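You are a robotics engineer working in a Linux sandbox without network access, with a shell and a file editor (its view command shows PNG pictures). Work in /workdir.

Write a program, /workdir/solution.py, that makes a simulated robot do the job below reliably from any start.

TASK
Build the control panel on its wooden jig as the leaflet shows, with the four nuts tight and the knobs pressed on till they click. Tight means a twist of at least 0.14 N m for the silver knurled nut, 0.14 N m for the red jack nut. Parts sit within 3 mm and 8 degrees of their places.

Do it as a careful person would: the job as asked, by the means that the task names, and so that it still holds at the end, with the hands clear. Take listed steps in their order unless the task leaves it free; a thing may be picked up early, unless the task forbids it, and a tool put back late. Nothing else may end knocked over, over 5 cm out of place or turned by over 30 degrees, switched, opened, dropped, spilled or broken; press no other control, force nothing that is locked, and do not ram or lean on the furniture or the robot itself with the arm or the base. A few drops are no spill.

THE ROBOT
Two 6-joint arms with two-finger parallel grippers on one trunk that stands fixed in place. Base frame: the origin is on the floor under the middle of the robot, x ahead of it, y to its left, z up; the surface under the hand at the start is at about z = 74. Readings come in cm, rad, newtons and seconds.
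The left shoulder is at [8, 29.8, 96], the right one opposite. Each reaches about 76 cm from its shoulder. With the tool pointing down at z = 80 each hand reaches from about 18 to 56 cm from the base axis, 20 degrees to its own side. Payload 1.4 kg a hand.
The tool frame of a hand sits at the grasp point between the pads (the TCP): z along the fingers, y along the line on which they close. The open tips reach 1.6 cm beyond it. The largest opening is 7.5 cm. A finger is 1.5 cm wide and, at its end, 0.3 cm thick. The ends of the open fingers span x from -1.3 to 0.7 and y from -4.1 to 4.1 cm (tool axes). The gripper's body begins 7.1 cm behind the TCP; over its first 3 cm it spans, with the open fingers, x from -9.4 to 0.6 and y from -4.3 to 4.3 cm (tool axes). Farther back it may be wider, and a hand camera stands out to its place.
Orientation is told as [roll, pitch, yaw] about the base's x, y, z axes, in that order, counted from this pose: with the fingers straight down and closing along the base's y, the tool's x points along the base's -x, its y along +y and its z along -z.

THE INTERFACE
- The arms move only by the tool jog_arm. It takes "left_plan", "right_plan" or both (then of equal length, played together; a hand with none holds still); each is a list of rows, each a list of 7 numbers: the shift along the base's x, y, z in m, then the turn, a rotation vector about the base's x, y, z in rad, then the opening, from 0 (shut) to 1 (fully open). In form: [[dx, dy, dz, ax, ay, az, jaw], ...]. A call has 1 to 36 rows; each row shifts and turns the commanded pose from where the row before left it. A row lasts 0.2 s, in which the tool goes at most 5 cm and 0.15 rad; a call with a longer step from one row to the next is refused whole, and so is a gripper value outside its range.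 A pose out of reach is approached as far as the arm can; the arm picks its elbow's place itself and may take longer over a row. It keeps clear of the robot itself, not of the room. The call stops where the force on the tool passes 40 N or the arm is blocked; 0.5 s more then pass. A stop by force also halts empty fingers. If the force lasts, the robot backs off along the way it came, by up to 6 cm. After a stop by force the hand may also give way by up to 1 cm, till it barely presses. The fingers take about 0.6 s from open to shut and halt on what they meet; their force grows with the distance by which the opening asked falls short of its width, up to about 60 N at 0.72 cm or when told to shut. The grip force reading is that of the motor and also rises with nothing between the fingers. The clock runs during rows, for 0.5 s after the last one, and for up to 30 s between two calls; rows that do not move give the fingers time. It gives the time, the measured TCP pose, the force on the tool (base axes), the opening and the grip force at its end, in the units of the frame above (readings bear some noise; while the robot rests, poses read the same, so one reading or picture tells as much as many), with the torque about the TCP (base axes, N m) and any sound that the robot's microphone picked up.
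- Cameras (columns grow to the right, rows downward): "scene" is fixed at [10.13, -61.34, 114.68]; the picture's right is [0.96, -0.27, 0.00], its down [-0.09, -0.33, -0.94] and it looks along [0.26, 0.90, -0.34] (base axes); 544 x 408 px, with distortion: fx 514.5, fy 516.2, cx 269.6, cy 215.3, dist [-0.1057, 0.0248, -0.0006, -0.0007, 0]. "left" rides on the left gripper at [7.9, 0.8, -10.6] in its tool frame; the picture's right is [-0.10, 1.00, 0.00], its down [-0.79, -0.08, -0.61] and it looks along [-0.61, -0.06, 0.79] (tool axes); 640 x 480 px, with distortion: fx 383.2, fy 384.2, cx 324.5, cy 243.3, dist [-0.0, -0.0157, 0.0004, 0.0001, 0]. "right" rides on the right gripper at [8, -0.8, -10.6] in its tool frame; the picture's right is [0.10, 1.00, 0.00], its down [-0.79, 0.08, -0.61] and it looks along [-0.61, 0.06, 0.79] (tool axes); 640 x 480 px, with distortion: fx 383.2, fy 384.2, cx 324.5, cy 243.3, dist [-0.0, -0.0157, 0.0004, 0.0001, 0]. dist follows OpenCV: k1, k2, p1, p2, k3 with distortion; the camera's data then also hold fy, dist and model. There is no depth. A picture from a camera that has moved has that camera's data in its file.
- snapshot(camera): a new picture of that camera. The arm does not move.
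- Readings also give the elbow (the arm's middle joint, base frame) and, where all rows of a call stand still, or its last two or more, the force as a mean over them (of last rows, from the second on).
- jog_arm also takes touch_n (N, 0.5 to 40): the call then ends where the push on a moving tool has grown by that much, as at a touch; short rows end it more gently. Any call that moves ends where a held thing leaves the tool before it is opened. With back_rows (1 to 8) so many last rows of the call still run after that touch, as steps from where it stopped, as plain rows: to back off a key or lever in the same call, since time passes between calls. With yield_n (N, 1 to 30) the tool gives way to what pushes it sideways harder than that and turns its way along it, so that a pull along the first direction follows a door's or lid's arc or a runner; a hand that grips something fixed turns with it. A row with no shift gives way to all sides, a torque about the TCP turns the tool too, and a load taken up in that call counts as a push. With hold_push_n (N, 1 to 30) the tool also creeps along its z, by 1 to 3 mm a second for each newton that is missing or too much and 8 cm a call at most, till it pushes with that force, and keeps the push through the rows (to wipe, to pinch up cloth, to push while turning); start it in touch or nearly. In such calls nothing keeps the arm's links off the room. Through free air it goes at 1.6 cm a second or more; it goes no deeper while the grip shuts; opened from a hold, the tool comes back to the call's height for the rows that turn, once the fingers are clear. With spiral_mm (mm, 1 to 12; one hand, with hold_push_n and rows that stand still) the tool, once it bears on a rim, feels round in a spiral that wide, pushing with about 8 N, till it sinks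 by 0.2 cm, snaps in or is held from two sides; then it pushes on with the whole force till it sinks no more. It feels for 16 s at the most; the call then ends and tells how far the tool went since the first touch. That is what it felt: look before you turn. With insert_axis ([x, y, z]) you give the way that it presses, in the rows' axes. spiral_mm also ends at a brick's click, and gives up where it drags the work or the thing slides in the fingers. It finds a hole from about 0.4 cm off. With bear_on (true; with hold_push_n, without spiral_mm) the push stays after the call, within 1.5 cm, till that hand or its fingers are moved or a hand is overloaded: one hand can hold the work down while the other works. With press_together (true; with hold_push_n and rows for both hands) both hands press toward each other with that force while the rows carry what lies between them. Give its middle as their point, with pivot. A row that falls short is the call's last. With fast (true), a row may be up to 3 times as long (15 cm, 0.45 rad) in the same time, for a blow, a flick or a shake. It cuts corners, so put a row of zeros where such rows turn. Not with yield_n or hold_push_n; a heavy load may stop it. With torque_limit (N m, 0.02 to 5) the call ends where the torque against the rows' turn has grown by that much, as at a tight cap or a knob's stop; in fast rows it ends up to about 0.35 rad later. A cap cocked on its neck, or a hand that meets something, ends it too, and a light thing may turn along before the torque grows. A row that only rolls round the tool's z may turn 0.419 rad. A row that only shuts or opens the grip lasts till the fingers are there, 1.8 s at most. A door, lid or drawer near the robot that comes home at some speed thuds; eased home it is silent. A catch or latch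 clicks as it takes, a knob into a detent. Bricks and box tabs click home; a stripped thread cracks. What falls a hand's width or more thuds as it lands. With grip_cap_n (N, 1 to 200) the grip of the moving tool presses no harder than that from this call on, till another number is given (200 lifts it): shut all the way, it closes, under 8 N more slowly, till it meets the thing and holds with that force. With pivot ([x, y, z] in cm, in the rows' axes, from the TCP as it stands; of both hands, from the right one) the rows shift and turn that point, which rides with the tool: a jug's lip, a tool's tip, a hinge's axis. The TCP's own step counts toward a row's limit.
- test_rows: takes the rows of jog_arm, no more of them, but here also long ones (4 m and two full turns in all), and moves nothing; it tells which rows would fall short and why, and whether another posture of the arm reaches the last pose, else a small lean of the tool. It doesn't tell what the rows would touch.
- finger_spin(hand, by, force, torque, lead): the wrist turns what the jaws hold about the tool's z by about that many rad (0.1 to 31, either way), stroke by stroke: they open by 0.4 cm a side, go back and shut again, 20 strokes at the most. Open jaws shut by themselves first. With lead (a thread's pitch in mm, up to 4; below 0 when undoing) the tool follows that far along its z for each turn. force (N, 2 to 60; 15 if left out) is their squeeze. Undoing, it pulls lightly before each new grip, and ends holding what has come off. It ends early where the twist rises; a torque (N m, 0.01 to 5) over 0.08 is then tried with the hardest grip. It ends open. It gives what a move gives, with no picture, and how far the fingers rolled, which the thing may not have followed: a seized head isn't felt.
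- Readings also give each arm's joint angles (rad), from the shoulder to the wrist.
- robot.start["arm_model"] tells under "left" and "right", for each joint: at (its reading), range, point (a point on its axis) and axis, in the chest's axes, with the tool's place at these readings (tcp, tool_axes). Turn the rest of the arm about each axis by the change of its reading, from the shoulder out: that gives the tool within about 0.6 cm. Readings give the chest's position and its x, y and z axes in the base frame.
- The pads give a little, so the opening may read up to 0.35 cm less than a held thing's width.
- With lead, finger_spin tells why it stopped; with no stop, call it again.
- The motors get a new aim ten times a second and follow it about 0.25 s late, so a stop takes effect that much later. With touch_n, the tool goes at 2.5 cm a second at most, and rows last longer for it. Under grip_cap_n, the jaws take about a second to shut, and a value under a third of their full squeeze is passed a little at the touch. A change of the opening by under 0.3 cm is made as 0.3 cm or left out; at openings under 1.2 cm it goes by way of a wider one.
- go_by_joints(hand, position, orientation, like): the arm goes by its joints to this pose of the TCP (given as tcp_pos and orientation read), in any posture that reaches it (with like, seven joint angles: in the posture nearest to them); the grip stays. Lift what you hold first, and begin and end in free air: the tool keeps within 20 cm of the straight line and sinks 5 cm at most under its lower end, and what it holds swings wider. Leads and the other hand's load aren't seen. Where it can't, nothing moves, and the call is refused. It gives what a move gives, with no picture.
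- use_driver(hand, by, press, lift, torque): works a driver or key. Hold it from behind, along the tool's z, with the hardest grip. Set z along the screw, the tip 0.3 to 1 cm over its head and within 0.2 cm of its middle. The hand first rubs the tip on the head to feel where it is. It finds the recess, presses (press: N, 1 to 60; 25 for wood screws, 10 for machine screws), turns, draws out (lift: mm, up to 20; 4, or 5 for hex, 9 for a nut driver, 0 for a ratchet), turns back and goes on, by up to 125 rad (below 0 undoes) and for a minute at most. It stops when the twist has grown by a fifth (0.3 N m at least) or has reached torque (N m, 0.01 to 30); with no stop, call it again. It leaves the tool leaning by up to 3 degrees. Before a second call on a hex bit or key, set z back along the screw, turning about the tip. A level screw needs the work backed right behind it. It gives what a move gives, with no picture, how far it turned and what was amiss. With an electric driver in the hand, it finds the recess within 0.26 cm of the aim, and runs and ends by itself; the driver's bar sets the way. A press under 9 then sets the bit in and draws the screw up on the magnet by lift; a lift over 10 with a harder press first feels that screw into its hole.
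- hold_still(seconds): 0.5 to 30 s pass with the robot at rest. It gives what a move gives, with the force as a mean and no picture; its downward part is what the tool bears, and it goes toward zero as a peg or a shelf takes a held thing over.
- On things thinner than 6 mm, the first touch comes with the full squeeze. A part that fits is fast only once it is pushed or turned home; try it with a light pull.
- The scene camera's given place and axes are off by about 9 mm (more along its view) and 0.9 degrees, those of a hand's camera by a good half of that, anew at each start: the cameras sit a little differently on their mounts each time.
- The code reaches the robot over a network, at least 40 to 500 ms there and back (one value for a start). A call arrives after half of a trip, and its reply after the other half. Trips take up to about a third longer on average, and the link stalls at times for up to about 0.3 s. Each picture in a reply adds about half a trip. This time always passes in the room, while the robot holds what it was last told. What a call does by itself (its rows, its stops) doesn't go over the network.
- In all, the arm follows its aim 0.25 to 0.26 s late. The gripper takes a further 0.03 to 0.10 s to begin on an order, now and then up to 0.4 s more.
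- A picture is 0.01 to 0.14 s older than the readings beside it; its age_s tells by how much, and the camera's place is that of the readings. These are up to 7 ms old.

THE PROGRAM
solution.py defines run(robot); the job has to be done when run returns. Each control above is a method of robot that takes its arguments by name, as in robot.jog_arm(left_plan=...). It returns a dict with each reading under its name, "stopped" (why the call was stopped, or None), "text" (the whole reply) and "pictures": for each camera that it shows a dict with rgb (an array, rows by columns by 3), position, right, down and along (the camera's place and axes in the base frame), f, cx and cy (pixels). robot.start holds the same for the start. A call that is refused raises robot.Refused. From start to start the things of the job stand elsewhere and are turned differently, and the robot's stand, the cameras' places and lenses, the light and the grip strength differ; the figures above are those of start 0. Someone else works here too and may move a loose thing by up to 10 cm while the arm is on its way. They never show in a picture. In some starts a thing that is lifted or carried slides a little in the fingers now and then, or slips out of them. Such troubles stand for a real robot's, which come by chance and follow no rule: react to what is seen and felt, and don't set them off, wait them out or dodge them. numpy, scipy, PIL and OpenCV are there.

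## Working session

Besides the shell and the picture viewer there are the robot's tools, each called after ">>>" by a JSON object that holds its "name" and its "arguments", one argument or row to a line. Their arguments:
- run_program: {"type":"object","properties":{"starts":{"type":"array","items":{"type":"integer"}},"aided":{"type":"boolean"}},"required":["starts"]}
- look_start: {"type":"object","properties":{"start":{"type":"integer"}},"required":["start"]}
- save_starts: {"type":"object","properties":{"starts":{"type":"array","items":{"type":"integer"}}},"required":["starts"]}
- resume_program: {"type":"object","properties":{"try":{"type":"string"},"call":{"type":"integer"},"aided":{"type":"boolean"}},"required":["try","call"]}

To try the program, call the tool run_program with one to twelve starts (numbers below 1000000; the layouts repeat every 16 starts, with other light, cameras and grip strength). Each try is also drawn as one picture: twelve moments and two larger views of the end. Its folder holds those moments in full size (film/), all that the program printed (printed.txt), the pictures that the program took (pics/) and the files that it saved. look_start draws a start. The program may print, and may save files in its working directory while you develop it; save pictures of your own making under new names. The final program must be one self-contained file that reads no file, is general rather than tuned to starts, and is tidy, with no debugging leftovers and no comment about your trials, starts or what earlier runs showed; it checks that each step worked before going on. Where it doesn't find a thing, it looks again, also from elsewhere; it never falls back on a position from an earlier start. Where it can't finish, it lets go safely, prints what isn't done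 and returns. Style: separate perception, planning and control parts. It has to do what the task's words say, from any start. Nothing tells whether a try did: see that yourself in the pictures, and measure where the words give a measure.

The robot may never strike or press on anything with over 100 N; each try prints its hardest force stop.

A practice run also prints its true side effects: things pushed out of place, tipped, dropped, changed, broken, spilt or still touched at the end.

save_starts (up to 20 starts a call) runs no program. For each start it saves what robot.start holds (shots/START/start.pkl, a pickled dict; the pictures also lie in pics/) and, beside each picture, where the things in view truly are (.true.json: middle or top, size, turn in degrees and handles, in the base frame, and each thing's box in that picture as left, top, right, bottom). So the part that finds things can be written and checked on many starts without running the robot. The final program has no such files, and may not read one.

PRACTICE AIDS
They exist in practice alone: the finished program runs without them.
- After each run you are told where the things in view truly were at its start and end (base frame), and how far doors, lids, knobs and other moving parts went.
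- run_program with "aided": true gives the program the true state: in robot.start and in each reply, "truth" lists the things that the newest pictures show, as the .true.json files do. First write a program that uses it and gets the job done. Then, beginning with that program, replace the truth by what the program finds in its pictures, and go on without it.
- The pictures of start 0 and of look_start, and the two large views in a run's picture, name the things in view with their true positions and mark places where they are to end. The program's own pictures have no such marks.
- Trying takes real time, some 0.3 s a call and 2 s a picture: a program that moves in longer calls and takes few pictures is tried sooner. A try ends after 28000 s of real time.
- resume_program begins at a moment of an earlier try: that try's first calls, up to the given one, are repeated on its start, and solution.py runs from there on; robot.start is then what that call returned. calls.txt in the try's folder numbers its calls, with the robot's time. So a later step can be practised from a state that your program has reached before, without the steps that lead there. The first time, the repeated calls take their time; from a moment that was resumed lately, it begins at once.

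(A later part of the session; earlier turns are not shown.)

```bash
cd /workdir/src; cat 40_views.py 45_parts.py
```

```text
# ======================================================================================
# Perception: pictures and edges
# ======================================================================================

BRIGHT_LEFT, BRIGHT_RIGHT, DARK_LINE, ANY_STEP = 1, -1, 0, 2


@dataclass
class Edges:
    """Points on a model's edges, with direction, look and the group that each belongs to."""
    points: np.ndarray
    directions: np.ndarray
    looks: np.ndarray
    groups: np.ndarray

    @classmethod
    def of(cls, pieces):
        """From pieces (polyline, number of points, look, group)."""
        points, directions = zip(*[along(line, count) for line, count, _, _ in pieces])
        counts = [piece[1] for piece in pieces]
        return cls(np.vstack(points), np.vstack(directions),
                   np.repeat([piece[2] for piece in pieces], counts),
                   np.repeat([piece[3] for piece in pieces], counts))

    def __getitem__(self, chosen):
        return Edges(self.points[chosen], self.directions[chosen], self.looks[chosen], self.groups[chosen])


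class View:
    """A hand camera's picture, with the camera's pose (eye) and the tool's."""

    def __init__(self, shot):
        self.rgb = shot["rgb"].astype(np.float32)
        self.focal = np.array([shot["f"], shot["fy"]])
        self.middle = np.array([shot["cx"], shot["cy"]])
        self.distortion = np.array(shot["dist"], float)
        axes = Rotation.from_matrix(np.array([shot["right"], shot["down"], shot["along"]]).T)
        self.told = pose(axes.as_matrix(), shot["position"])
        self.grey = cv2.GaussianBlur(self.rgb @ np.float32([0.5, 0.5, 0]), (0, 0), 0.6)
        self.free = np.ones(self.grey.shape, np.uint8)
        self.eye = self.tool = np.eye(4)

    def pixels(self, points, eye=None):
        local = carry(inverse(self.eye if eye is None else eye), points)
        depth = np.maximum(local[..., 2], 0.5)
        x, y = local[..., 0] / depth, local[..., 1] / depth
        k1, k2, p1, p2, k3 = self.distortion
        r2 = np.minimum(x * x + y * y, 2.0)
        radial = 1 + r2 * (k1 + r2 * (k2 + r2 * k3))
        bent = [x * radial + 2 * p1 * x * y + p2 * (r2 + 2 * x * x),
                y * radial + p1 * (r2 + 2 * y * y) + 2 * p2 * x * y]
        return np.stack(bent, -1) * self.focal + self.middle

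    @staticmethod
    def sample(image, pixels):
        pixels = pixels.astype(np.float32)
        return cv2.remap(image, pixels[..., 0], pixels[..., 1], cv2.INTER_LINEAR, borderMode=cv2.BORDER_REPLICATE)

    def sees(self, pixels, rim=3):
        size = np.array(self.grey.shape[::-1])
        index = np.clip(np.round(pixels), 0, size - 1).astype(int)
        inside = ((pixels > rim) & (pixels < size - 1 - rim)).all(-1)
        return inside & (self.free[index[..., 1], index[..., 0]] > 0)

    def mask_fingers(self, mount, opening):
        self.free[:] = 1
        self.free[375:] = 0
        heights = np.array([1.6, 0.24, -1.1, -2.2, -3.5, -7.1])
        back, thick = finger_section(heights)
        for side in (1, -1):
            corners = np.array([[(x, side * (opening / 2 + y), z) for x in (b, FINGER_FRONT) for y in (0, t)]
                                for z, b, t in zip(heights, back, thick)])
            pixels = np.round(self.pixels(corners, mount)).astype(np.int32)
            for k in range(len(heights) - 1):
                cv2.fillConvexPoly(self.free, cv2.convexHull(pixels[k:k + 2].reshape(-1, 2)), 0)
        self.free = cv2.erode(self.free, np.ones((7, 7), np.uint8))

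    def project(self, edges, eye):
        """Edge points in the picture and the normals to their left."""
        pixels = self.pixels(edges.points, eye)
        ahead = unit(self.pixels(edges.points + 0.02 * edges.directions, eye) - pixels)
        return pixels, np.stack([ahead[:, 1], -ahead[:, 0]], -1)

    def search(self, pixels, normals, looks, reach):
        """The best matching edge within reach of each pixel along its normal, and its strength."""
        steps = np.arange(-reach - 3, reach + 3.01, 0.5)
        spots = pixels[:, None] + steps[None, :, None] * normals[:, None]
        sideways = normals[:, None, ::-1] * [1, -1]
        if (looks == ANY_STEP).all():
            line = sum(self.sample(self.rgb, spots + k * sideways) for k in (-1, 0, 1)) / 3
            response = norm(line[:, 8:-4] - line[:, 4:-8]) * 0.75
        else:
            line = sum(self.sample(self.grey, spots + k * sideways) for k in (-1, 0, 1)) / 3
            response = np.where(looks[:, None] == DARK_LINE, (line[:, 2:-10] + line[:, 10:-2]) / 2 - line[:, 6:-6],
                                (line[:, 8:-4] - line[:, 4:-8]) * looks[:, None])
        steps = steps[7:-7]
        peaks = (response[:, 1:-1] >= response[:, 2:]) & (response[:, 1:-1] >= response[:, :-2])
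        best = np.argmax(peaks * response[:, 1:-1] * np.exp(-0.8 * (steps / reach) ** 2), 1)
        row = np.arange(len(best))
        before, top, after = (response[row, best + k] for k in range(3))
        found = peaks[row, best] & (top > 0)
        offset = steps[best] + 0.25 * (before - after) / np.minimum(before - 2 * top + after, -1e-6) * found
        return pixels + offset[:, None] * normals, np.where(found, top, 0)


@dataclass
class Fit:
    """The outcome of laying a model's edges on pictures."""
    frame: np.ndarray
    values: np.ndarray
    information: np.ndarray
    groups: np.ndarray
    matched: np.ndarray

    def share(self, *groups):
        chosen = np.isin(self.groups, groups) if groups else np.ones(len(self.groups), bool)
        return self.matched[chosen].sum() / (chosen.sum() + 2)


def fit_edges(views, edges_in, frame_of, information, reaches, guess=None, strong=40.0):
    """Moves a model till its edges lie on those in the views.

    frame_of(values) is the model's pose, with values zero by prior; edges_in(view, frame, reach)
    gives the edges to look for. Bright things bleed over their edges, so a swell is fitted too.
    """
    count = len(information)
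    values = np.r_[np.zeros(count) if guess is None else guess, 0.0]
    prior = np.pad(information, (0, 1))
    prior[-1, -1] = 0.3 ** -2
    for reach in reaches:
        frame, found = frame_of(values[:count]), []
        for view in views:
            edges = edges_in(view, frame, reach)
            pixels, normals = view.project(edges, inverse(frame) @ view.eye)
            seen = view.sees(pixels)
            if seen.sum() >= 4:
                edges, normals = edges[seen], normals[seen]
                found.append((view, edges, normals) + view.search(pixels[seen], normals, edges.looks, reach))
        if not found:
            return Fit(frame, values[:count], information, np.zeros(0, int), np.zeros(0, bool))
        strength = np.concatenate([entry[4] for entry in found])
        weights = np.clip(strength / strong, 0, 1) ** 2 * (strength > 0.2 * strong)

        def misfit(trial):
            back = inverse(frame_of(trial[:count]))
            return np.concatenate([((view.pixels(edges.points, back @ view.eye) - targets) * normals).sum(1)
                                   - trial[-1] * (edges.looks % 2 * edges.looks)
                                   for view, edges, normals, targets, _ in found])

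        values, total = least_squares(misfit, values, 0 * values, prior, weights, max(0.7, 0.6 * reach))
    matched = (np.abs(misfit(values)) < 0.9) & (weights > 0.08)
    return Fit(frame_of(values[:count]), values[:count], inverse(inverse(total)[:count, :count]),
               np.concatenate([entry[1].groups for entry in found]), matched)


# ======================================================================================
# Perception: the fingers and the jig
# ======================================================================================

def finger_edges(opening):
    """The outline of both fingers as their own camera sees it, in the tool's frame."""
    pieces = []
    back, thick = FINGER_BACK[:4], FINGER_THICKNESS[:4]
    lines = [([(FINGER_FRONT, 0.05, TIP), (FINGER_FRONT, thick[0][0] - 0.05, TIP)], 8),
             ([(back[0][0], 0, TIP), (FINGER_FRONT - 0.05, 0, TIP)], 8)]
    for k in range(3):
        lines.append(([(x, 0, z) for x, z in (back[k + 1], back[k])], 12))
        lines.append(([(FINGER_FRONT, y, z) for y, z in thick[k:k + 2]], 16))
    for side in (1, -1):
        pieces += [((np.array(line) + [0, opening / 2 + 0.013, 0]) * [1, side, 1], count, side, side)
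                   for line, count in lines]
    return Edges.of(pieces)


def find_mount(view, nominal):
    """How the camera sits on the hand, from a picture of the open fingers."""
    edges = finger_edges(FULL_OPENING)
    information = spread([0.4] * 3, [0.006] * 3)
    view.eye = nominal
    pixels, normals = view.project(edges, nominal)
    image = cv2.GaussianBlur(np.log(view.rgb.max(2) + 20), (0, 0), 1.5)
    slides = np.stack(np.meshgrid(*[np.arange(-52, 53, 1.5)] * 2), -1).reshape(-1, 1, 2)
    near_tip = edges.points[:, 2] > 0.3
    for side in (1, -1):
        own = edges.groups == side
        outward = 4 * normals[own] * edges.looks[own, None]
        step = view.sample(image, pixels[own] + slides + outward) - view.sample(image, pixels[own] + slides - outward)
        pixels[own] += slides[(step.clip(-0.7, 0.7) @ (1 + 2 * near_tip[own])).argmax()]
    guess, _ = least_squares(lambda six: (view.pixels(edges.points, twist(six) @ nominal) - pixels)[near_tip].ravel() / 4,
                             np.zeros(6), np.zeros(6), information, rounds=3)
    return fit_edges([view], lambda *_: edges, lambda six: inverse(twist(six)), information, (8, 5, 3, 2, 2), guess, 30)


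OUTLINE, LETTERS, FIRST_POCKET = 0, 1, 2


def jig_edges():
    (long_x, long_y), pieces = JIG_HALF, []
    inner = JIG_HALF - JIG_CORNER
    for k, corner in enumerate([(1, 1), (-1, 1), (-1, -1), (1, -1)]):
        pieces.append((arc(inner * corner, JIG_CORNER, k * np.pi / 2, (k + 1) * np.pi / 2), 4, BRIGHT_LEFT, OUTLINE))
    for side in (1, -1):
        pieces.append((side * np.array([(long_x, -inner[1]), (long_x, inner[1])]), 80, BRIGHT_LEFT, OUTLINE))
        pieces.append((side * np.array([(inner[0], long_y), (-inner[0], long_y)]), 30, BRIGHT_LEFT, OUTLINE))
    for k, ((x, y, _), radius, strokes) in enumerate(zip(POCKETS, POCKET_RADII, LABELS)):
        half, end = SLOT_HALF_WIDTH, x - SLOT_LENGTH
        sweep, neck = np.pi - np.arcsin(half / radius) - 0.1, x - np.sqrt(radius ** 2 - half ** 2) - 0.1
        rim = [(arc((x, y), radius, -sweep, sweep), 28), ([(neck, y + half), (end + 0.1, y + half)], 7),
               ([(end, y + half - 0.1), (end, y - half + 0.1)], 7), ([(end + 0.1, y - half), (neck, y - half)], 7)]
        pieces += [(line, count, BRIGHT_RIGHT, FIRST_POCKET + k) for line, count in rim]
        for stroke in map(np.array, strokes):
            pieces.append((np.c_[LABEL_X + stroke[:, 1], y - stroke[:, 0]], 12 if len(stroke) > 2 else 4,
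                           DARK_LINE, LETTERS))
    return Edges.of(pieces)


JIG_EDGES = jig_edges()


def track_jig(view, doubt, covers=(), strict=False):
    """Corrects the view's pose on the jig's edges. Gives the tool's covariance, or None."""
    tool, eye = view.tool, view.eye
    shown = JIG_EDGES[~hidden(JIG_EDGES.points, eye[:3, 3], covers, margin=0.15)]

    def edges_in(_view, _frame, reach):
        return shown[(shown.groups == OUTLINE) | (reach < 5) | ((shown.groups != LETTERS) & (reach < 8))]

    def frame_of(six):
        return tool @ inverse(twist(six)) @ inverse(tool)

    pixels = 383 * doubt / norm(eye[:3, 3])
    reaches = [reach for reach in (32, 20, 12, 7) if reach < 3.5 * pixels] + [4, 3, 2]
    fit = fit_edges([view], edges_in, frame_of, spread([doubt] * 3, [0.06 * doubt] * 3), reaches)
    inner = fit.share(*range(LETTERS, FIRST_POCKET + 4))
    if fit.matched.sum() < 70 or fit.share(OUTLINE) < 0.55 or inner < 0.4:
        return None
    if strict and (fit.matched.sum() < 220 or fit.share(LETTERS) < 0.45):
        return None
    view.eye, view.tool = inverse(fit.frame) @ eye, inverse(fit.frame) @ tool
    return inverse(fit.information)


def jig_guesses(view):
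    """Poses, in the view's frame of reference, where a block of wood of the jig's size lies on the mat."""
    cell = 0.3
    ground = np.stack(np.meshgrid(np.arange(-25, 30, cell), np.arange(-40, 40, cell), [TABLE / 2], indexing="ij"), -1)
    ground = ground[:, :, 0]
    pixels = view.pixels(ground)
    seen, colour = view.sees(pixels), view.sample(view.rgb, pixels)
    if seen.sum() < 2000:
        return []
    warmth = (colour[..., 0] - colour[..., 2]) / (colour[..., 0] + colour[..., 2] + 20)
    wood = np.clip((warmth - np.percentile(warmth[seen], 8) - 0.08) / 0.12, 0, 1)
    wood = ((2 * wood - 1) * seen).astype(np.float32)
    grid = np.stack(np.meshgrid(np.arange(-36, 37) * cell, np.arange(-48, 49) * cell, indexing="ij"), -1)
    yaws, scores = np.radians(np.arange(-27, 28, 3)), []
    for yaw in yaws:
        beyond = (np.abs(grid @ turn_about(2, yaw)[:2, :2]) - JIG_HALF).max(-1)
        inside, around = beyond < 0, (beyond > 0.6) & (beyond < 2.6)
        means = [cv2.filter2D(wood, -1, (part / part.sum()).astype(np.float32), borderType=cv2.BORDER_CONSTANT)
                 for part in (inside, around)]
        scores.append(means[0].clip(0) * (-means[1]).clip(0))
    scores, guesses = np.array(scores), []
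    while len(guesses) < 3 and scores.max() > 0.12:
        k, i, j = np.unravel_index(scores.argmax(), scores.shape)
        guesses.append(upright(np.r_[ground[i, j, :2], 0], yaws[k]))
        scores[:, max(i - 8, 0):i + 9, max(j - 8, 0):j + 9] = 0
    return guesses


def find_jig(view):
    """Looks for the jig anywhere in the view; as track_jig."""
    eye, tool = view.eye, view.tool
    for guess in jig_guesses(view):
        view.eye, view.tool = inverse(guess) @ eye, inverse(guess) @ tool
        covariance = track_jig(view, 1.5, strict=True)
        if covariance is not None:
            return covariance
    view.eye, view.tool = eye, tool
    return None


# ======================================================================================
# Perception: the loose parts
# ======================================================================================

FIRST_HOLE, FLANK, TAB_EDGE = 4, 10, 11


def fixed_edges(kind):
    """The edges of a part that don't depend on where it is seen from."""
    if kind is PLATE:
        body = kind.solids[0]
        wide, narrow = body.middle[1] + body.half[1], body.middle[1] - body.half[1]
        flare = np.arcsin(body.taper)
        head = arc((0, wide), body.radius + body.taper * body.half[1], -flare, np.pi + flare)
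        tail = arc((0, narrow), body.radius - body.taper * body.half[1], np.pi + flare, 2 * np.pi - flare)
        lines = [(head, 30, 0), (tail, 24, 1), ([head[-1], tail[0]], 50, 2), ([tail[-1], head[0]], 50, 3)]
        lines += [(arc(hole, 0.51), 16, FIRST_HOLE + k) for k, hole in enumerate(PLATE_HOLES)]
    else:
        lines = [(arc((0, 0), radius, z=z), 36 if radius > 0.6 else 20, k) for k, (radius, z) in enumerate(kind.rings)]
    if kind.has_tab:
        lines += [([(-1.0, y, 0.31), (-2.05, y, 0.31)], 5, TAB_EDGE) for y in (0.8, -0.8)]
        for y in (-0.552, 0, 0.552):
            lines += [([(-1.7, y + s, 0.43), (-2.3, y + s, 0.43)], 3, TAB_EDGE) for s in (0.15, -0.15)]
            lines += [([(x, y - 0.07, 0.43), (x, y + 0.07, 0.43)], 2, TAB_EDGE) for x in (-1.645, -2.355)]
    looks = {0: BRIGHT_RIGHT, 1: BRIGHT_LEFT} if kind is KNOB else {}
    return Edges.of([(line, count, looks.get(group, ANY_STEP), group) for line, count, group in lines])


ROUND_KINDS = (VOLUME, TONE, JACK, SILVER_NUT, RED_NUT, KNOB)
FIXED_EDGES = {kind: fixed_edges(kind) for kind in ROUND_KINDS + (PLATE,)}


def part_edges(kind, frame, eye, covers=()):
    """The edges of a part that can be seen from the eye."""
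    local = carry(inverse(frame), eye)
    edges, flanks = FIXED_EDGES[kind], []
    for solid in kind.solids:
        if solid.half == (0, 0) and solid.high - solid.low > 0.35 and norm(local[:2]) > 2:
            swing = np.arccos(solid.radius / norm(local[:2]))
            for angle, look in zip(np.arctan2(local[1], local[0]) + np.array([swing, -swing]), (BRIGHT_RIGHT, BRIGHT_LEFT)):
                spot = solid.radius * np.cos(angle), solid.radius * np.sin(angle)
                flanks.append(([spot + (solid.low,), spot + (solid.high,)], 6, look if kind is KNOB else ANY_STEP, FLANK))
    if flanks:
        edges = Edges(*(np.concatenate(pair) for pair in zip(vars(edges).values(), vars(Edges.of(flanks)).values())))
    if kind is PLATE:
        outward = np.cross(edges.directions, UP) * np.where(edges.groups < FIRST_HOLE, 1, -1)[:, None]
        side_shows = ((local - edges.points) * outward).sum(1) > 0
        edges = replace(edges, points=edges.points - np.outer(side_shows, UP) * PLATE_THICKNESS * 0.6)
    else:
        edges = edges[~hidden(edges.points, local, [Thing(kind)], margin=-0.02)]
    return edges[~hidden(carry(frame, edges.points), eye, covers, margin=0.05)]


def fit_part(kind, frame, views, information, reaches, covers=()):
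    """Fits a part's pose; the prior is on its shift and turn in its own frame."""
    return fit_edges(views, lambda view, now, _: part_edges(kind, now, view.eye[:3, 3], covers),
                     lambda six: frame @ twist(six), information, reaches)
```

```bash
cd /workdir/src; cat 50_search.py 60_planning.py
```

```text
# ======================================================================================
# Perception: searching the table
# ======================================================================================

CELL = 0.1
GROUND = np.stack(np.meshgrid(np.arange(-21, 21, CELL), np.arange(-28, 28, CELL), [0], indexing="ij"), -1)[:, :, 0]
MAT = np.array([(x, y, TABLE) for x in range(-16, 17) for y in range(-19, 20) if abs(x) > 5 or abs(y) > 11])
SIGNATURES = {VOLUME: ((1.2, 1.4, 0.7), (0.435, 2.0, 0.3)), JACK: ((0.99, 1.4, 0.5), (0.465, 2.0, 0.25), (0.272, 2.0, 0.25)),
              SILVER_NUT: ((0.85, 0.8, 0.55), (0.467, 0.8, 0.45)), RED_NUT: ((1.05, 0.8, 0.55), (0.467, 0.8, 0.45)),
              KNOB: ((1.346, 0.05, 0.45), (0.711, 2.0, 0.55))}  # rings: radius, height, weight


class Overhead:
    """A view seen from straight above, level by level, as the way its edges run."""

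    def __init__(self, view):
        self.view, self.levels = view, {}
        self.image = np.log(cv2.GaussianBlur(view.rgb, (0, 0), 0.6) + 25)

    def level(self, height):
        """Cosine and sine of twice the edges' direction, faded out where there is no edge."""
        if height not in self.levels:
            pixels = self.view.pixels(GROUND + [0, 0, TABLE + height])
            image, seen = self.view.sample(self.image, pixels), self.view.sees(pixels)
            dy, dx = cv2.Sobel(image, -1, 1, 0), cv2.Sobel(image, -1, 0, 1)
            scale = seen / ((dx * dx + dy * dy).sum(-1) + 0.5)
            self.levels[height] = [(part.sum(-1) * scale).astype(np.float32) for part in (dx * dx - dy * dy, 2 * dx * dy)]
        return self.levels[height]

    def ring(self, radius, height):
        """For each cell, how clearly a ring shows around it, from -1 to 1."""
        span = int(radius / CELL) + 3
        x, y = np.mgrid[-span:span + 1, -span:span + 1] * CELL
        band, angle = np.exp(-0.5 * ((np.hypot(x, y) - radius) / 0.05) ** 2), 2 * np.arctan2(y, x)
        return sum(cv2.filter2D(part, -1, (band * wave / band.sum()).astype(np.float32))
                   for part, wave in zip(self.level(height), (np.cos(angle), np.sin(angle))))


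def clearness(view, points, covers, around=1.0):
    """How well the view shows things at these places, from 0 to 1."""
    eye = view.eye[:3, 3]
    seen = np.mean([view.sees(view.pixels(points + around * np.array(side))) for side in
                    ((1, 0, 0), (-1, 0, 0), (0, 1, 0), (0, -1, 0))], 0) ** 3
    away = norm(eye - points)
    steep = np.clip((eye[2] - points[:, 2]) / away, 0, 1)
    return seen * ~hidden(points, eye, covers, 0.2) * steep ** 3 * np.minimum(26 / away, 1) ** 2


def fused(views, maps, covers, height):
    """The mean of the views' maps, each counted by how well it shows the place."""
    coarse = GROUND[2::5, 2::5] + [0, 0, TABLE + height]
    weights = [cv2.resize(clearness(view, coarse.reshape(-1, 3), covers).reshape(coarse.shape[:2]),
                          GROUND.shape[1::-1]) for view in views]
    slop = np.ones((3, 3), np.uint8)
    return [sum(weight * cv2.dilate(one, slop) for weight, one in zip(weights, column)) / (sum(weights) + 0.15)
            for column in zip(*maps)]


def peaks(score, least, apart):
    """Cells at which the score is highest, best first."""
    score = score.copy()
    while score.max() > least:
        cell = np.unravel_index(score.argmax(), score.shape)
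        yield cell
        cv2.circle(score, (int(cell[1]), int(cell[0])), int(apart / CELL), 0, -1)


def tab_heading(kind, frame, views):
    """The heading at which the part's tab best explains the edges around it."""
    tab = FIXED_EDGES[kind][FIXED_EDGES[kind].groups == TAB_EDGE]
    yaws = np.radians(np.arange(0, 360, 5))
    turns = np.swapaxes(turn_about(2, yaws), 1, 2)
    points, directions = (tab.points @ turns).reshape(-1, 3), (tab.directions @ turns).reshape(-1, 3)
    edges, total, count = Edges(points, directions, np.full(len(points), ANY_STEP), None), 0, 8
    for view in views:
        eye = inverse(frame) @ view.eye
        pixels, normals = view.project(edges, eye)
        seen = view.sees(pixels) & ~kind.solids[0].blocks(points, eye[:3, 3], 0.05)
        strength = np.minimum(view.search(pixels, normals, edges.looks, 2)[1], 70)
        total, count = total + (strength * seen).reshape(len(yaws), -1).sum(1), count + seen.reshape(len(yaws), -1).sum(1)
    return wrap(heading(frame) + yaws[np.argmax(total / count)])


def tint(kind, frame, view):
    """How much redder and how much bluer than the mat a part's broadest face is, as logarithms."""
    face = arc((0, 0), (kind.rings[1][0] + 0.46) / 2, z=kind.rings[1][1])
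    face = face[~hidden(face, carry(inverse(frame), view.eye[:3, 3]), [Thing(kind)], -0.02)]
    mat = view.pixels(MAT)
    if view.sees(mat).sum() < 20 or not len(face):
        return np.zeros(2)
    colours = [np.median(view.sample(view.rgb, pixels[None])[0], 0) + 10
               for pixels in (view.pixels(carry(frame, face)), mat[view.sees(mat)])]
    red, green, blue = np.log(colours[0] / colours[1])
    return np.array([red - green, blue - red])


def clearest(views, points, covers, most):
    """The views that show these places best."""
    marks = np.array([clearness(view, points, covers).mean() for view in views])
    return [views[k] for k in np.argsort(-marks)[:most] if marks[k] > max(0.3 * marks.max(), 0.01)]


def measure_part(kind, place, views, covers, doubt=0.2):
    """Fits an upright part to each view. Gives its mean pose and the share of its edges that were found."""
    frame = upright(place)
    if kind.has_tab:
        frame = upright(place, tab_heading(kind, frame, views))
    information = spread(doubt, doubt, 0.02, 0.003, 0.003, 0.08 if kind.has_tab else 0.001)
    fits = [fit_part(kind, frame, [view], information, (4, 3, 2), covers) for view in views]
    trust = [fit.share() ** 4 * (3 if view.on_jig else 1) + 1e-6 for fit, view in zip(fits, views)]
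    values = np.average([fit.values for fit in fits], 0, trust) * [1, 1, 0, 0, 0, 1]
    return frame @ twist(values), np.mean([fit.share() for fit in fits])


def name_part(place, kinds, views, covers):
    """The part that stands at a place, if one does."""
    views = clearest(views, place[None] + [0, 0, 0.8], covers, 3)
    if not views:
        return None
    kind, frame, share = max(((kind, *measure_part(kind, place, views, covers)) for kind in kinds), key=lambda one: one[2])
    if share < 0.53:
        return None
    if kind is not KNOB:
        red, blue = np.mean([tint(kind, frame, view) for view in views], 0)
        if (kind is RED_NUT) != (red > 0.45):
            return None
        if kind is VOLUME and blue > 0.12:
            kind = TONE
    return Thing(kind, frame)


def measure_plate(frames, views, covers, reaches=(12, 7, 4, 3, 2)):
    """The best fit of the plate, begun from each of these poses."""
    return max((fit_part(PLATE, frame, views, spread(0.5, 0.5, 0.5, 0.12, 0.2, 0.08), reaches, covers) for frame in frames),
               key=Fit.share)


def find_plate(holes, views, covers):
    """The plate, from a map of where its holes may be."""
    holes = cv2.dilate(holes.astype(np.float32), np.ones((3, 3), np.uint8))
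    best, yaws = np.zeros(holes.shape), np.zeros(holes.shape)
    for yaw in np.radians(np.arange(-90, 90, 1.5)):
        offsets = carry(upright((0, 0, 0), yaw), PLATE_HOLES) / CELL
        row = sum(cv2.warpAffine(holes, np.array([[1, 0, -dy], [0, 1, -dx]]), holes.shape[::-1]) for dx, dy, _ in offsets) / 4
        yaws[row > best], best = yaw, np.maximum(row, best)
    fits = []
    for cell in islice(peaks(best, 0.2, 2.0), 4):
        place = GROUND[cell] + [0, 0, TABLE + 0.9]
        chosen = clearest(views, carry(upright(place, yaws[cell]), PLATE_HOLES), covers, 4)
        fits.append(measure_plate([upright(place, yaws[cell] + end) @ twist([0, 0, 0, 0, roll, 0])
                                   for end in (0, np.pi) for roll in (0, 0.3, -0.3)], chosen, covers))
        if fits[-1].share() > 0.9:
            break
    fit = max(fits, key=Fit.share, default=None)
    return Thing(PLATE, fit.frame) if fit and fit.share() > 0.5 else None


def search_table(views, covers, with_plate):
    """The loose things that the views show."""
    maps = []
    for overhead in map(Overhead, views):
        maps.append([sum(weight * overhead.ring(radius, z) for radius, z, weight in rings) for rings in SIGNATURES.values()]
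                    + [overhead.ring(0.51, z) for z in (0.2, 0.8, 1.4) if with_plate])
    scores = np.array(fused(views, maps, covers, 0.8))
    plate = find_plate(scores[len(SIGNATURES):].max(0), views, covers) if with_plate else None
    found, scores = [plate] if plate else [], scores[:len(SIGNATURES)]
    for cell in peaks(scores.max(0), 0.2, 1.3):
        place, own = GROUND[cell] + [0, 0, TABLE], scores[:, cell[0], cell[1]]
        if all(thing.distance(place[None] + [0, 0, 0.3])[0] > 0.5 for thing in found + covers):
            part = name_part(place, [kind for kind, one in zip(SIGNATURES, own) if one > 0.6 * own.max()], views, covers + found)
            found += [part] if part else []
    return found


# ======================================================================================
# Perception: closer looks
# ======================================================================================

def measure_again(thing, view, covers):
    """The best fit of a loose thing near where it was last seen."""
    if thing.kind is PLATE:
        information = spread(0.3, 0.3, 0.08, 0.02, 0.05, 0.04)
    else:
        information = spread(0.3, 0.3, 0.04, 0.003, 0.003, 0.06 if thing.kind.has_tab else 0.001)
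    return max((fit_part(thing.kind, thing.frame, [view], information, reaches, covers)
                for reaches in ((6, 4, 3, 2), (14, 8, 5, 3, 2))), key=Fit.share)


def measure_held(kind, held, view, covers, doubt=1.0):
    """The best fit of a thing between the fingers; the pads leave it free only in their own plane."""
    turnable = kind.has_tab or kind is PLATE
    axes = np.kron(np.eye(2), turn_about(2, np.arctan2(-held[1, 0], held[1, 1])))
    information = axes @ spread(0.15 * doubt, 0.04, 0.06 * doubt, 0.01 + 0.03 * (kind is PLATE), 0.03 * doubt,
                                0.08 if turnable else 0.001) @ axes.T
    reaches = (5, 3, 2, 2) if doubt <= 1 else (14, 8, 5, 3, 2, 2)
    fits = [fit_part(kind, view.tool @ held @ upright((0, 0, 0), yaw), [view], information, reaches, covers)
            for yaw in ((0, -0.14, 0.14, -0.28, 0.28) if kind.has_tab else (0,))]
    marks = [fit.matched[fit.groups == TAB_EDGE].sum() - 0.55 * (fit.groups == TAB_EDGE).sum() for fit in fits]
    return fits[np.argmax(marks)] if max(marks) > max(marks[0], 0) + 4 else fits[0]


def measure_seated(kind, seat, view, covers, heights=(0.0,)):
    """The best fit of a thing at its seat or, by one of these heights, above it."""
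    information = spread(0.06, 0.06, 0.15, 0.03, 0.03, 0.05 if kind.has_tab or kind is PLATE else 0.001)
    return max((fit_part(kind, shift(z=z) @ seat, [view], information, (5, 3, 2, 2), covers) for z in heights), key=Fit.share)


# ======================================================================================
# Planning: room, ways and viewpoints
# ======================================================================================

LEAFLET_FOOT, LEAFLET_LEAN = 18.5, 0.49
NEIGHBOURS = Kind("neighbouring work", (Solid(0, TABLE, 0.6, (9.5, 10), (0.5, -36.3)),
                                        Solid(0, TABLE, 8.0, (25, 10), (0, 44))))
SHELF = Kind("robot's shelf", (Solid(0, 79.5, 86.0, (16.5, 60)),))
TRAVEL_HEIGHT, TALLEST = 1.8, 10.5
YAWS = np.radians(np.arange(-180, 180, 10))


def hand_spheres(opening):
    """The hand as spheres (x, y, z, radius) in the tool's frame, padded more the farther from the tips."""
    spheres = [(8.6, 0, -11.6, 3.2), (-4.4, 0, -16.6, 5.5)]
    spheres += [(x, y, z, 0.6) for x in np.linspace(-9.4, 0.6, 5) for y in (-4.3, 0, 4.3) for z in (-7.1, -10.1)]
    for z in (1.6, 1.15, 0.6, 0.0, -0.8, -1.8, -3.2, -5.0):
        back, thick = finger_section(z)
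        spheres += [(x, side * (opening / 2 + y), z, 0.04 * (TIP - z)) for side in (1, -1) for y in (0, thick)
                    for x in np.linspace(back, FINGER_FRONT, 3 + int(-back))]
    return np.array(spheres)


# The robot keeps this outline of the open hand, at the pose that it reads, clear of its shelf.
GUARDED = np.array([(x, y * side, z) for side in (1, -1) for low, high in (((4.0, TIP), (6.2, -5.2)), ((6.2, -5.2), (4.3, -11)))
                    for y, z in np.linspace(low, high, 8) for x in (FINGER_FRONT, finger_section(z)[0])]
                   + [(-9.5, y, z) for y in (-5.7, 5.7) for z in (-4.5, -7, -10)])


def guard_room(linkage, q):
    tools = linkage.forward(q)[0]
    return SHELF.solids[0].distance(GUARDED @ np.swapaxes(tools[:, :3, :3], 1, 2) + tools[:, None, :3, 3]).min(1)


def thing_spheres(kind, held):
    """A held thing's outline as spheres in the tool's frame."""
    points = FIXED_EDGES[kind].points[::3]
    return np.c_[carry(held, points), np.zeros(len(points))]


class Bench:
    """What is known to be on the table."""

    def __init__(self):
        self.jig, self.rest = Thing(JIG), Thing(REST)
        self.fixed = [self.jig, self.rest, Thing(NEIGHBOURS)]
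        self.shelf = Thing(SHELF)
        self.loose, self.fitted = [], []
        self.chance = np.random.default_rng(0)

    def things(self, but=()):
        return [thing for thing in self.fixed + self.loose + self.fitted if thing not in but]

    def room(self, tools, spheres, but=(), enough=1.2):
        """For each tool pose, the least gap between the spheres and anything else; below 0 if they meet."""
        points = spheres[:, :3] @ np.swapaxes(tools[:, :3, :3], 1, 2) + tools[:, None, :3, 3]
        radii, height = np.broadcast_to(spheres[:, 3], points.shape[:2]), points[..., 2] - TABLE
        gaps = (LEAFLET_FOOT - points[..., 0]) * np.cos(LEAFLET_LEAN) + height * np.sin(LEAFLET_LEAN)
        gaps = np.minimum(gaps, self.shelf.distance(points)) - radii
        gaps[height - radii < -0.06] = -1
        low = height - radii < TALLEST + enough
        points, radii, low_gaps = points[low], radii[low], gaps[low]
        for thing in self.things(but):
            near = np.abs(points[:, 1] - thing.place[1]) < thing.kind.extent + radii + enough
            near[near] = np.abs(points[near, 0] - thing.place[0]) < thing.kind.extent + radii[near] + enough
            low_gaps[near] = np.minimum(low_gaps[near], thing.distance(points[near]) - radii[near])
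        gaps[low] = low_gaps
        return np.minimum(gaps.min(1), enough)


def raised(tool, spheres, height):
    """The tool's pose, lifted if need be till the spheres are above the height."""
    return shift(z=max(0.0, height - (carry(tool, spheres[:, :3])[:, 2] - spheres[:, 3]).min())) @ tool


def eased(linkage, start, end, step=3.8):
    """Joint rows from start to end that begin and finish gently."""
    for count in range(1, 200):
        part = np.linspace(0, 1, count + 1)
        way = start + (end - start) * (part - 0.12 * np.sin(2 * np.pi * part))[:, None]
        poses = linkage.forward(way)[0]
        steps = untwist(inverse(poses[:-1]) @ poses[1:])
        if norm(steps[:, :3]).max() < min(step, 0.8 * count) and norm(steps[:, 3:]).max() < 0.135:
            return way[1:]


def free_room(bench, arm, q, spheres, but=()):
    """The room at each of these joint readings; below 0 also where the arm can't or won't go there."""
    room = np.minimum(guard_room(arm.linkage, q) + 0.3, bench.room(arm.calibration.forward(q)[0], spheres, but))
    return np.where(((q > JOINT_LOW) & (q < JOINT_HIGH)).all(1), room, -1)


def plan_way(bench, arm, goal, spheres, but=()):
    """Joint rows up, across and down to the goal, as low as leaves room; None if there is no way."""
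    calibration, ends = arm.calibration, np.array([arm.q, arm.joints_for(goal[None])[0]])
    need = np.minimum(0.6, free_room(bench, arm, ends, spheres, but) - 0.1)
    for detour in (0, 1, 2):
        for height in TRAVEL_HEIGHT + np.array([0, 1.2, 2.4, 3.4, 5, 8]):
            tops = [raised(tool, spheres, height) for tool in (arm.tool, goal)]
            if detour:
                outward = [shift(x=np.clip(-4 - top[0, 3], -3 * detour, 3 * detour)) @ top for top in tops]
                tops = [tops[0], outward[0], outward[1], tops[1]]
            corners = np.clip(calibration.backward(np.array(tops)), JOINT_LOW + 0.01, JOINT_HIGH - 0.01)
            across = np.vstack([np.linspace(a, b, 2 + int(25 * np.abs(b - a).max())) for a, b in zip(corners, corners[1:])])
            gone = np.abs(across[:, None] - ends).max(-1)
            if (free_room(bench, arm, across, spheres, but) > np.minimum(0.6, (need + gone).min(1))).all():
                corners = [ends[0], *corners, ends[1]]
                return np.vstack([eased(arm.linkage, a, b) for k, (a, b) in enumerate(zip(corners, corners[1:]))
                                  if k == len(corners) - 2 or np.abs(b - a).max() > 0.003])
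    return None


def viewpoints(bench, arm, target, distance):
    """Tool poses from which the camera has the target clear of the fingers, and what speaks against each."""
    yaws, tilts = (grid.ravel() for grid in np.meshgrid(YAWS, np.radians(np.arange(-10, 36, 5))))
    axes = hand_turn(yaws, tilts)
    tools = pose(axes, target - axes @ (arm.linkage.mount[:3, 3] + distance * np.array([-0.39, 0, 0.92])))
    q = arm.calibration.backward(tools)
    good = (arm.calibration.slack(q) > 0.05) & (tools[:, 2, 3] > TRAVEL_HEIGHT + 2)
    good[good] = free_room(bench, arm, q[good], hand_spheres(FULL_OPENING)) > 1.0
    costs = 2 * tilts + 0.25 * np.abs(q[:, 5]) + np.abs(q[:, 4] - np.pi / 2)
    around = target + np.array([(0, 0, 0), (-2, 0, 0), (-4, 0, 0), (-6, 0, 0)])
    for k in np.flatnonzero(good):
        costs[k] += 0.4 * hidden(around, (tools[k] @ arm.linkage.mount)[:3, 3], [bench.shelf]).sum()
    return tools[good], costs[good]
```

```bash
cd /workdir/src; cat 65_grips.py 70_arm.py
```

```text
# ======================================================================================
# Planning: grips, transfers and strokes
# ======================================================================================

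TILTS = np.radians(np.arange(-35, 46, 5))
TIP_HEIGHTS = {VOLUME: 0.7, TONE: 0.7, JACK: 0.7, SILVER_NUT: 0.1, RED_NUT: 0.1, KNOB: 0.55}
NUTS = (SILVER_NUT, RED_NUT)
LIFT = 4.5
FIRST_STROKE = 8  # steps of YAWS


@dataclass
class Grips:
    """Tool poses in a thing's frame; those in one column differ only by the thing's symmetry."""
    poses: np.ndarray
    costs: np.ndarray
    opening: float
    least_room: float = 0.1


@dataclass
class Transfer:
    """How a thing gets from where it is to its goal in one grip."""
    cost: float
    arm: object
    grip: np.ndarray  # the tool's pose in the thing's frame
    opening: float
    way_out: np.ndarray
    goal: np.ndarray


def round_grips(yaws, tilts, height, back=0.0):
    """Tool poses about an upright thing's axis, the lowest corner of the tips at this height."""
    yaws, tilts = np.broadcast_arrays(yaws, tilts)
    axes, x = hand_turn(yaws, tilts), np.minimum(0.5 * tilts - 0.05 + back, FINGER_FRONT)
    corner = np.maximum((FINGER_FRONT - x) * np.sin(tilts), (FINGER_BACK[0][0] - x) * np.sin(tilts))
    return pose(axes, (height + corner)[..., None] * UP - x[..., None] * axes[..., 0] - TIP * axes[..., 2])


def tilt_costs(tilts):
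    return 2.5 * tilts ** 2 + 0.6 * np.maximum(-tilts, 0)


def edge_grips(frame):
    """Pinches across the plate with the tips level, as deep as the table lets them go."""
    grips, costs = [], []
    for y, wanted, yaw in product((0.3, -1.1, 1.1, -2.2, 2.2, -3.3, 3.3, -4.4, 4.4), (0.6, 0.35), (np.pi / 2, -np.pi / 2)):
        edges = carry(frame, [(-1.8, y, 0), (1.8, y, 0)])
        depth = min(wanted, edges[:, 2].min() - TABLE)
        middle = upright(np.r_[edges.mean(0)[:2], edges[:, 2].min() - depth], heading(frame))
        for tilt in np.radians([0, 10, 20, -10] if depth > 0.5 else [0]):
            grips.append(inverse(frame) @ middle @ round_grips(yaw, tilt, 0))
            costs.append(0.12 * abs(y - 0.3) + 2 * abs(tilt) + 0.6 - depth)
    return Grips(np.array([grips]), np.array(costs), PLATE.width + 1.0)


def hole_grips():
    """Pinches of the plate with a corner of each fingertip in one of two neighbouring holes."""
    grips, costs = [], []
    for y, yaw, tilt in product((0, 4.4, -4.4), (0, np.pi), np.radians([25, 35, 45, 55])):
        axes = hand_turn(yaw, tilt)
        grips.append(pose(axes, np.array([0, y, -PLATE_THICKNESS]) - axes @ [FINGER_FRONT, 0, TIP]))
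        costs.append(0.3 * abs(y) + 2 * abs(tilt - 0.7))
    return Grips(np.array([grips]), np.array(costs), 4.4 - FINGER_THICKNESS[0][0])


def usual_grips(thing, back=0.0, higher=0.0):
    kind = thing.kind
    if kind is PLATE:
        return edge_grips(thing.frame)
    poses, costs = round_grips(YAWS[:, None], TILTS, TIP_HEIGHTS[kind] + higher, back), tilt_costs(TILTS)
    if kind.has_tab:
        tab_hidden = 0.35 * np.minimum(1 - np.cos(YAWS[:, None]), 1)
        poses, costs = poses.reshape(1, -1, 4, 4), (costs + tab_hidden).ravel()
    return Grips(poses, costs, kind.width + 1.2)


def relay_grips(thing):
    """Grips that are good enough to move a thing to a better place, the surest first."""
    yield usual_grips(thing)
    if thing.kind is PLATE:
        yield hole_grips()
    else:
        for back, higher in ((0, 0.1), (0.3, 0.2), (0.7, 0.3)):
            yield replace(usual_grips(thing, back, higher), opening=thing.kind.width + 0.7, least_room=0.0)


def visit_costs(bench, arm, tools, opening, but, way_out, least_room=0.1):
    """What speaks against coming down to these tool poses; infinite where arm or hand don't fit."""
    stops = pose(place=np.array([0, 0.2, 0.5, 1])[:, None] * np.asarray(way_out)[..., None, :]) @ tools[..., None, :, :]
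    q = arm.calibration.backward(stops)
    slack = arm.calibration.slack(q).min(-1)
    room, good = np.full(slack.shape, -1.0), slack > 0.03
    if good.any():
        room[good] = free_room(bench, arm, q[good].reshape(-1, 6), hand_spheres(opening), but).reshape(-1, 4).min(1)
    costs = (0.04 / np.clip(slack, 0.03, 0.4) + 0.25 / np.clip(room, 0.1, 1.0)
             + 0.3 * np.abs(q[..., 0, 4] - np.pi / 2) + 0.05 * np.abs(q[..., 0, 5]))
    return np.where(room > least_room, costs, np.inf)


def worst_on_stroke(costs, steps):
    """For each yaw (the first axis), the worst cost met on a clockwise stroke from there."""
    return np.max([np.roll(costs, k, 0) for k in range(steps + 1)], 0)


def plan_transfer(bench, arms, thing, grips, goal, touched=(), whim=0.0):
    """The best way to take a thing to the goal, or None. Near the goal, the tips may come close to `touched`."""
    costs = grips.costs + whim * bench.chance.random(len(grips.costs))
    picks, plans = thing.frame @ grips.poses, []
    slanted = picks[..., :3, 2] * LIFT / np.minimum(picks[..., 2:3, 2], -0.5)
    for arm in arms:
        puts = visit_costs(bench, arm, goal @ grips.poses, grips.opening, [thing, *touched], 3 * UP)
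        if thing.kind in NUTS and touched:
            puts = worst_on_stroke(puts, FIRST_STROKE)
        for way_out, extra in ((np.broadcast_to(LIFT * UP, slanted.shape), 0), (slanted, 0.3)):
            takes = visit_costs(bench, arm, picks, grips.opening, [thing], way_out, grips.least_room)
            total = takes.min(0) + puts.min(0) + costs + extra
            k = total.argmin()
            take, put = takes[:, k].argmin(), puts[:, k].argmin()
            plans.append(Transfer(total[k], arm, grips.poses[take, k], grips.opening, way_out[take, k],
                                  goal @ grips.poses[put, k] @ inverse(grips.poses[take, k])))
            if total[k] < 2:
                break
    best = min(plans, key=lambda plan: plan.cost)
    return best if np.isfinite(best.cost) else None


def plan_strokes(bench, arms, kind, seat, touched, whim=0.0):
    """The arm, its grip at the start of a stroke and the stroke's length, for turning a nut down."""
    grips, choices = round_grips(YAWS[:, None], TILTS, 0.22), []
    for arm in arms:
        costs = visit_costs(bench, arm, seat @ grips, kind.width + 1.0, touched, 2.5 * UP) + tilt_costs(TILTS)
        for steps in range(5, 20):
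            total = worst_on_stroke(costs, steps) + 18 / steps + whim * bench.chance.random(len(TILTS))
            start = np.unravel_index(total.argmin(), total.shape)
            choices.append((total[start], arm, grips[start], steps * (YAWS[1] - YAWS[0])))
    best = min(choices, key=lambda choice: choice[0])
    return best[1:] if np.isfinite(best[0]) else None


def free_spots(bench, but):
    """Places on the table with room around them and within easy reach, the best first."""
    spots = np.array([(x, y, TABLE) for x in range(-16, 14) for y in range(-20, 21)], float)
    room = np.min([thing.distance(spots + 0.3 * UP) for thing in bench.things(but)], 0)
    ahead, beside, _ = carry(inverse(bench.shelf.frame), spots).T
    costs = 0.6 * np.maximum(4.5 - room, 0) + 0.1 * np.maximum(np.abs(ahead - 37) - 3, 0) + 0.02 * np.abs(beside)
    chosen = []
    for k in np.argsort(costs):
        if room[k] > 2.8 and ahead[k] > 25 and len(chosen) < 4 and all(norm(spots[k] - spot) > 4 for spot in chosen):
            chosen.append(spots[k])
    return chosen


def lying(kind, spot, yaw):
    return upright(spot + (PLATE_THICKNESS if kind is PLATE else 0) * UP, yaw)


def plan_relay(bench, arms, thing, whim=0.0):
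    """A transfer to a place from which the thing is easy to take, or None."""
    kind = thing.kind
    goals = [lying(kind, spot, yaw) for yaw in ((0, 1, -1, 2, -2, 3) if kind.has_tab else (0,))
             for spot in free_spots(bench, [thing])[:2]]
    if kind is PLATE:
        goals = [lying(kind, REST_TOP + (x, 0, 0), yaw) for x in (0, 1.5) for yaw in (0, np.pi)] + goals
        goals = [goal for goal in goals if bench.room(goal[None], thing_spheres(kind, shift(z=0.3)), [thing, bench.rest])[0] > 0.4
                 and carry(inverse(bench.shelf.frame), goal[:3, 3])[0] > 23.2]
    for grips in relay_grips(thing):
        if any(np.isfinite(visit_costs(bench, arm, thing.frame @ grips.poses, grips.opening, [thing], 0.1 * UP,
                                       grips.least_room)).any() for arm in arms):
            for goal in goals:
                plan = plan_transfer(bench, arms, thing, grips, goal, whim=whim)
                if plan:
                    return plan
    return None


def plan_put_down(bench, arm, kind, held):
    """Where the thing in the hand can be put down in the grip that it has, or None."""
    for spot in free_spots(bench, ()):
        frames = lying(kind, spot, YAWS)
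        costs = visit_costs(bench, arm, frames @ inverse(held), kind.width + 1.2, (), 3 * UP) + 0.1 * np.abs(YAWS)
        costs[bench.room(frames, thing_spheres(kind, shift(z=0.1))) < 0.5] = np.inf
        if np.isfinite(costs.min()):
            return frames[costs.argmin()]
    return None


# ======================================================================================
# Control: one arm
# ======================================================================================

class Mishap(Exception):
    """Something went otherwise than planned; the step may be tried again."""


class Dropped(Mishap):
    """The thing in the hand has slipped out."""


class Arm:
    """Moves one hand to true poses over the jig and takes its pictures."""

    def __init__(self, robot, side, state):
        self.robot, self.side, self.state = robot, side, state
        self.linkage = Linkage(side, state["chest position"])
        self.calibration = Calibration(self.linkage)
        self.jaw = self.opening
        self.play = np.zeros(3)
        self.drift = np.zeros(3)
        self.aim, self.lag = self.told, np.zeros(6)
        self.sounds = []

    def reading(self, name):
        return self.state[f"{self.side}_{name}"]

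    @property
    def told(self):
        """The tool's pose as the robot tells it."""
        axes = Rotation.from_euler("xyz", self.reading("orientation")).as_matrix() @ np.diag([-1.0, 1, -1])
        return pose(axes, self.reading("tcp_pos"))

    @property
    def q(self):
        return self.linkage.backward(self.told)

    @property
    def tool(self):
        return shift(*self.drift) @ self.calibration.forward(self.q, self.play)[0]

    @property
    def opening(self):
        return self.reading("opening")

    @property
    def force(self):
        return np.array(self.state.get(f"{self.side}_mean force", self.reading("contact_force")))

    def jog(self, joints, openings=None, touching=False, **options):
        """Plays joint readings, one a row. Tells whether a limit that was asked for ended the move.

        The soft arm rests a little off its aim; that lag is learnt in free air and allowed for.
        """
        before = self.q
        aims = self.linkage.forward(np.clip(np.atleast_2d(joints) + self.lag, JOINT_LOW + 0.003, JOINT_HIGH - 0.003))[0]
        openings = np.broadcast_to(self.jaw if openings is None else openings, len(aims))
        stopped = None
        for first in range(0, len(aims), 36):
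            stopped = stopped or self.send(aims[first:first + 36], openings[first:first + 36], **options)
        if stopped:
            self.aim = self.told
            if "asked" not in stopped:
                raise (Dropped if "left the tool" in stopped else Mishap)(stopped)
        elif not touching:
            share = np.clip(np.abs(self.q - before).max() / 0.3, 0.4, 0.8)
            self.lag += share * (self.linkage.backward(self.aim) - self.q - self.lag)
        return bool(stopped)

    def send(self, aims, openings, **options):
        before, poses = self.q, np.concatenate([self.aim[None], aims])
        swings = Rotation.from_matrix(poses[1:, :3, :3] @ np.swapaxes(poses[:-1, :3, :3], 1, 2)).as_rotvec()
        rows = np.c_[np.diff(poses[:, :3, 3], axis=0) / 100, swings, np.clip(openings / FULL_OPENING, 0, 1)]
        rows[np.abs(rows) < 1e-9] = 0
        reply = self.robot.jog_arm(**{f"{self.side}_plan": rows.tolist()}, **options)
        self.state.clear()
        self.state.update(reply)
        self.aim, self.jaw = aims[-1], openings[-1]
        self.sounds += [line for line in reply["text"].splitlines() if line.startswith("heard")]
        self.play = np.clip(self.play + (self.q - before)[Calibration.LOOSE_JOINTS] / 0.002, -1, 1)
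        return reply["stopped"]

    def joints_for(self, tools):
        """Readings at which the tool has these poses, one after the other."""
        tools = shift(*-self.drift) @ tools
        way = np.diff(self.calibration.backward(tools, self.play), axis=0, prepend=self.q[None])
        play, plays = self.play, []
        for step in way[:, Calibration.LOOSE_JOINTS]:
            play = np.clip(play + step / 0.002, -1, 1)
            plays.append(play)
        return self.calibration.backward(tools, np.array(plays))

    def move(self, target, step=2.0, **options):
        """Goes straight to the target, so many cm a row."""
        gap = untwist(inverse(self.tool) @ target)
        count = int(max(1, np.ceil(norm(gap[:3]) / step), np.ceil(norm(gap[3:]) / 0.1)))
        return self.jog(self.joints_for(blend(self.tool, target, count)), **options)

    def settle(self, target, tolerance=0.05, tries=3):
        for _ in range(tries):
            if norm(self.tool[:3, 3] - target[:3, 3]) < tolerance:
                break
            self.move(target)

    def come_down(self, target, way_out):
        """Ends a move at the target, the last bit so gently that the tips may meet something."""
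        near = shift(*0.6 * way_out / way_out[2]) @ target
        self.move(near, step=1.2)
        self.settle(near, 0.08, 2)
        self.move(target, step=0.3, touching=True)

    def swing_to(self, joints):
        return self.jog(eased(self.linkage, self.q, joints))

    def set_jaw(self, opening, **options):
        self.send(self.aim[None], np.array([opening], float), **options)

    def wait(self, rows=3):
        self.send(np.tile(self.aim, (rows, 1, 1)), np.full(rows, self.jaw))

    def shoot(self):
        return self.robot.snapshot(camera=self.side)["pictures"][self.side]

    def snapshot(self):
        view = View(self.shoot())
        view.tool = self.tool
        view.eye = view.tool @ self.calibration.mount
        view.mask_fingers(self.calibration.mount, self.opening)
        return view

    def look(self, covers=()):
        """Takes a picture, and corrects the arm's calibration if the jig is in it."""
        view, known = self.snapshot(), len(self.calibration.sightings)
        covariance = track_jig(view, 1.0 if known < 6 else 0.3, covers, known < 6) if known else None
        if covariance is None and known < 6:
            covariance = find_jig(view)
        view.on_jig = covariance is not None
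        if view.on_jig:
            self.calibration.learn(self.q, self.play, view.eye, covariance)
            self.drift = np.zeros(3)
            expected = self.tool
            gain = 0.05 ** 2 * inverse(0.05 ** 2 * np.eye(3) + covariance[:3, :3])
            self.drift = expected[:3, :3] @ gain @ (inverse(expected) @ view.tool)[:3, 3]
        return view
```

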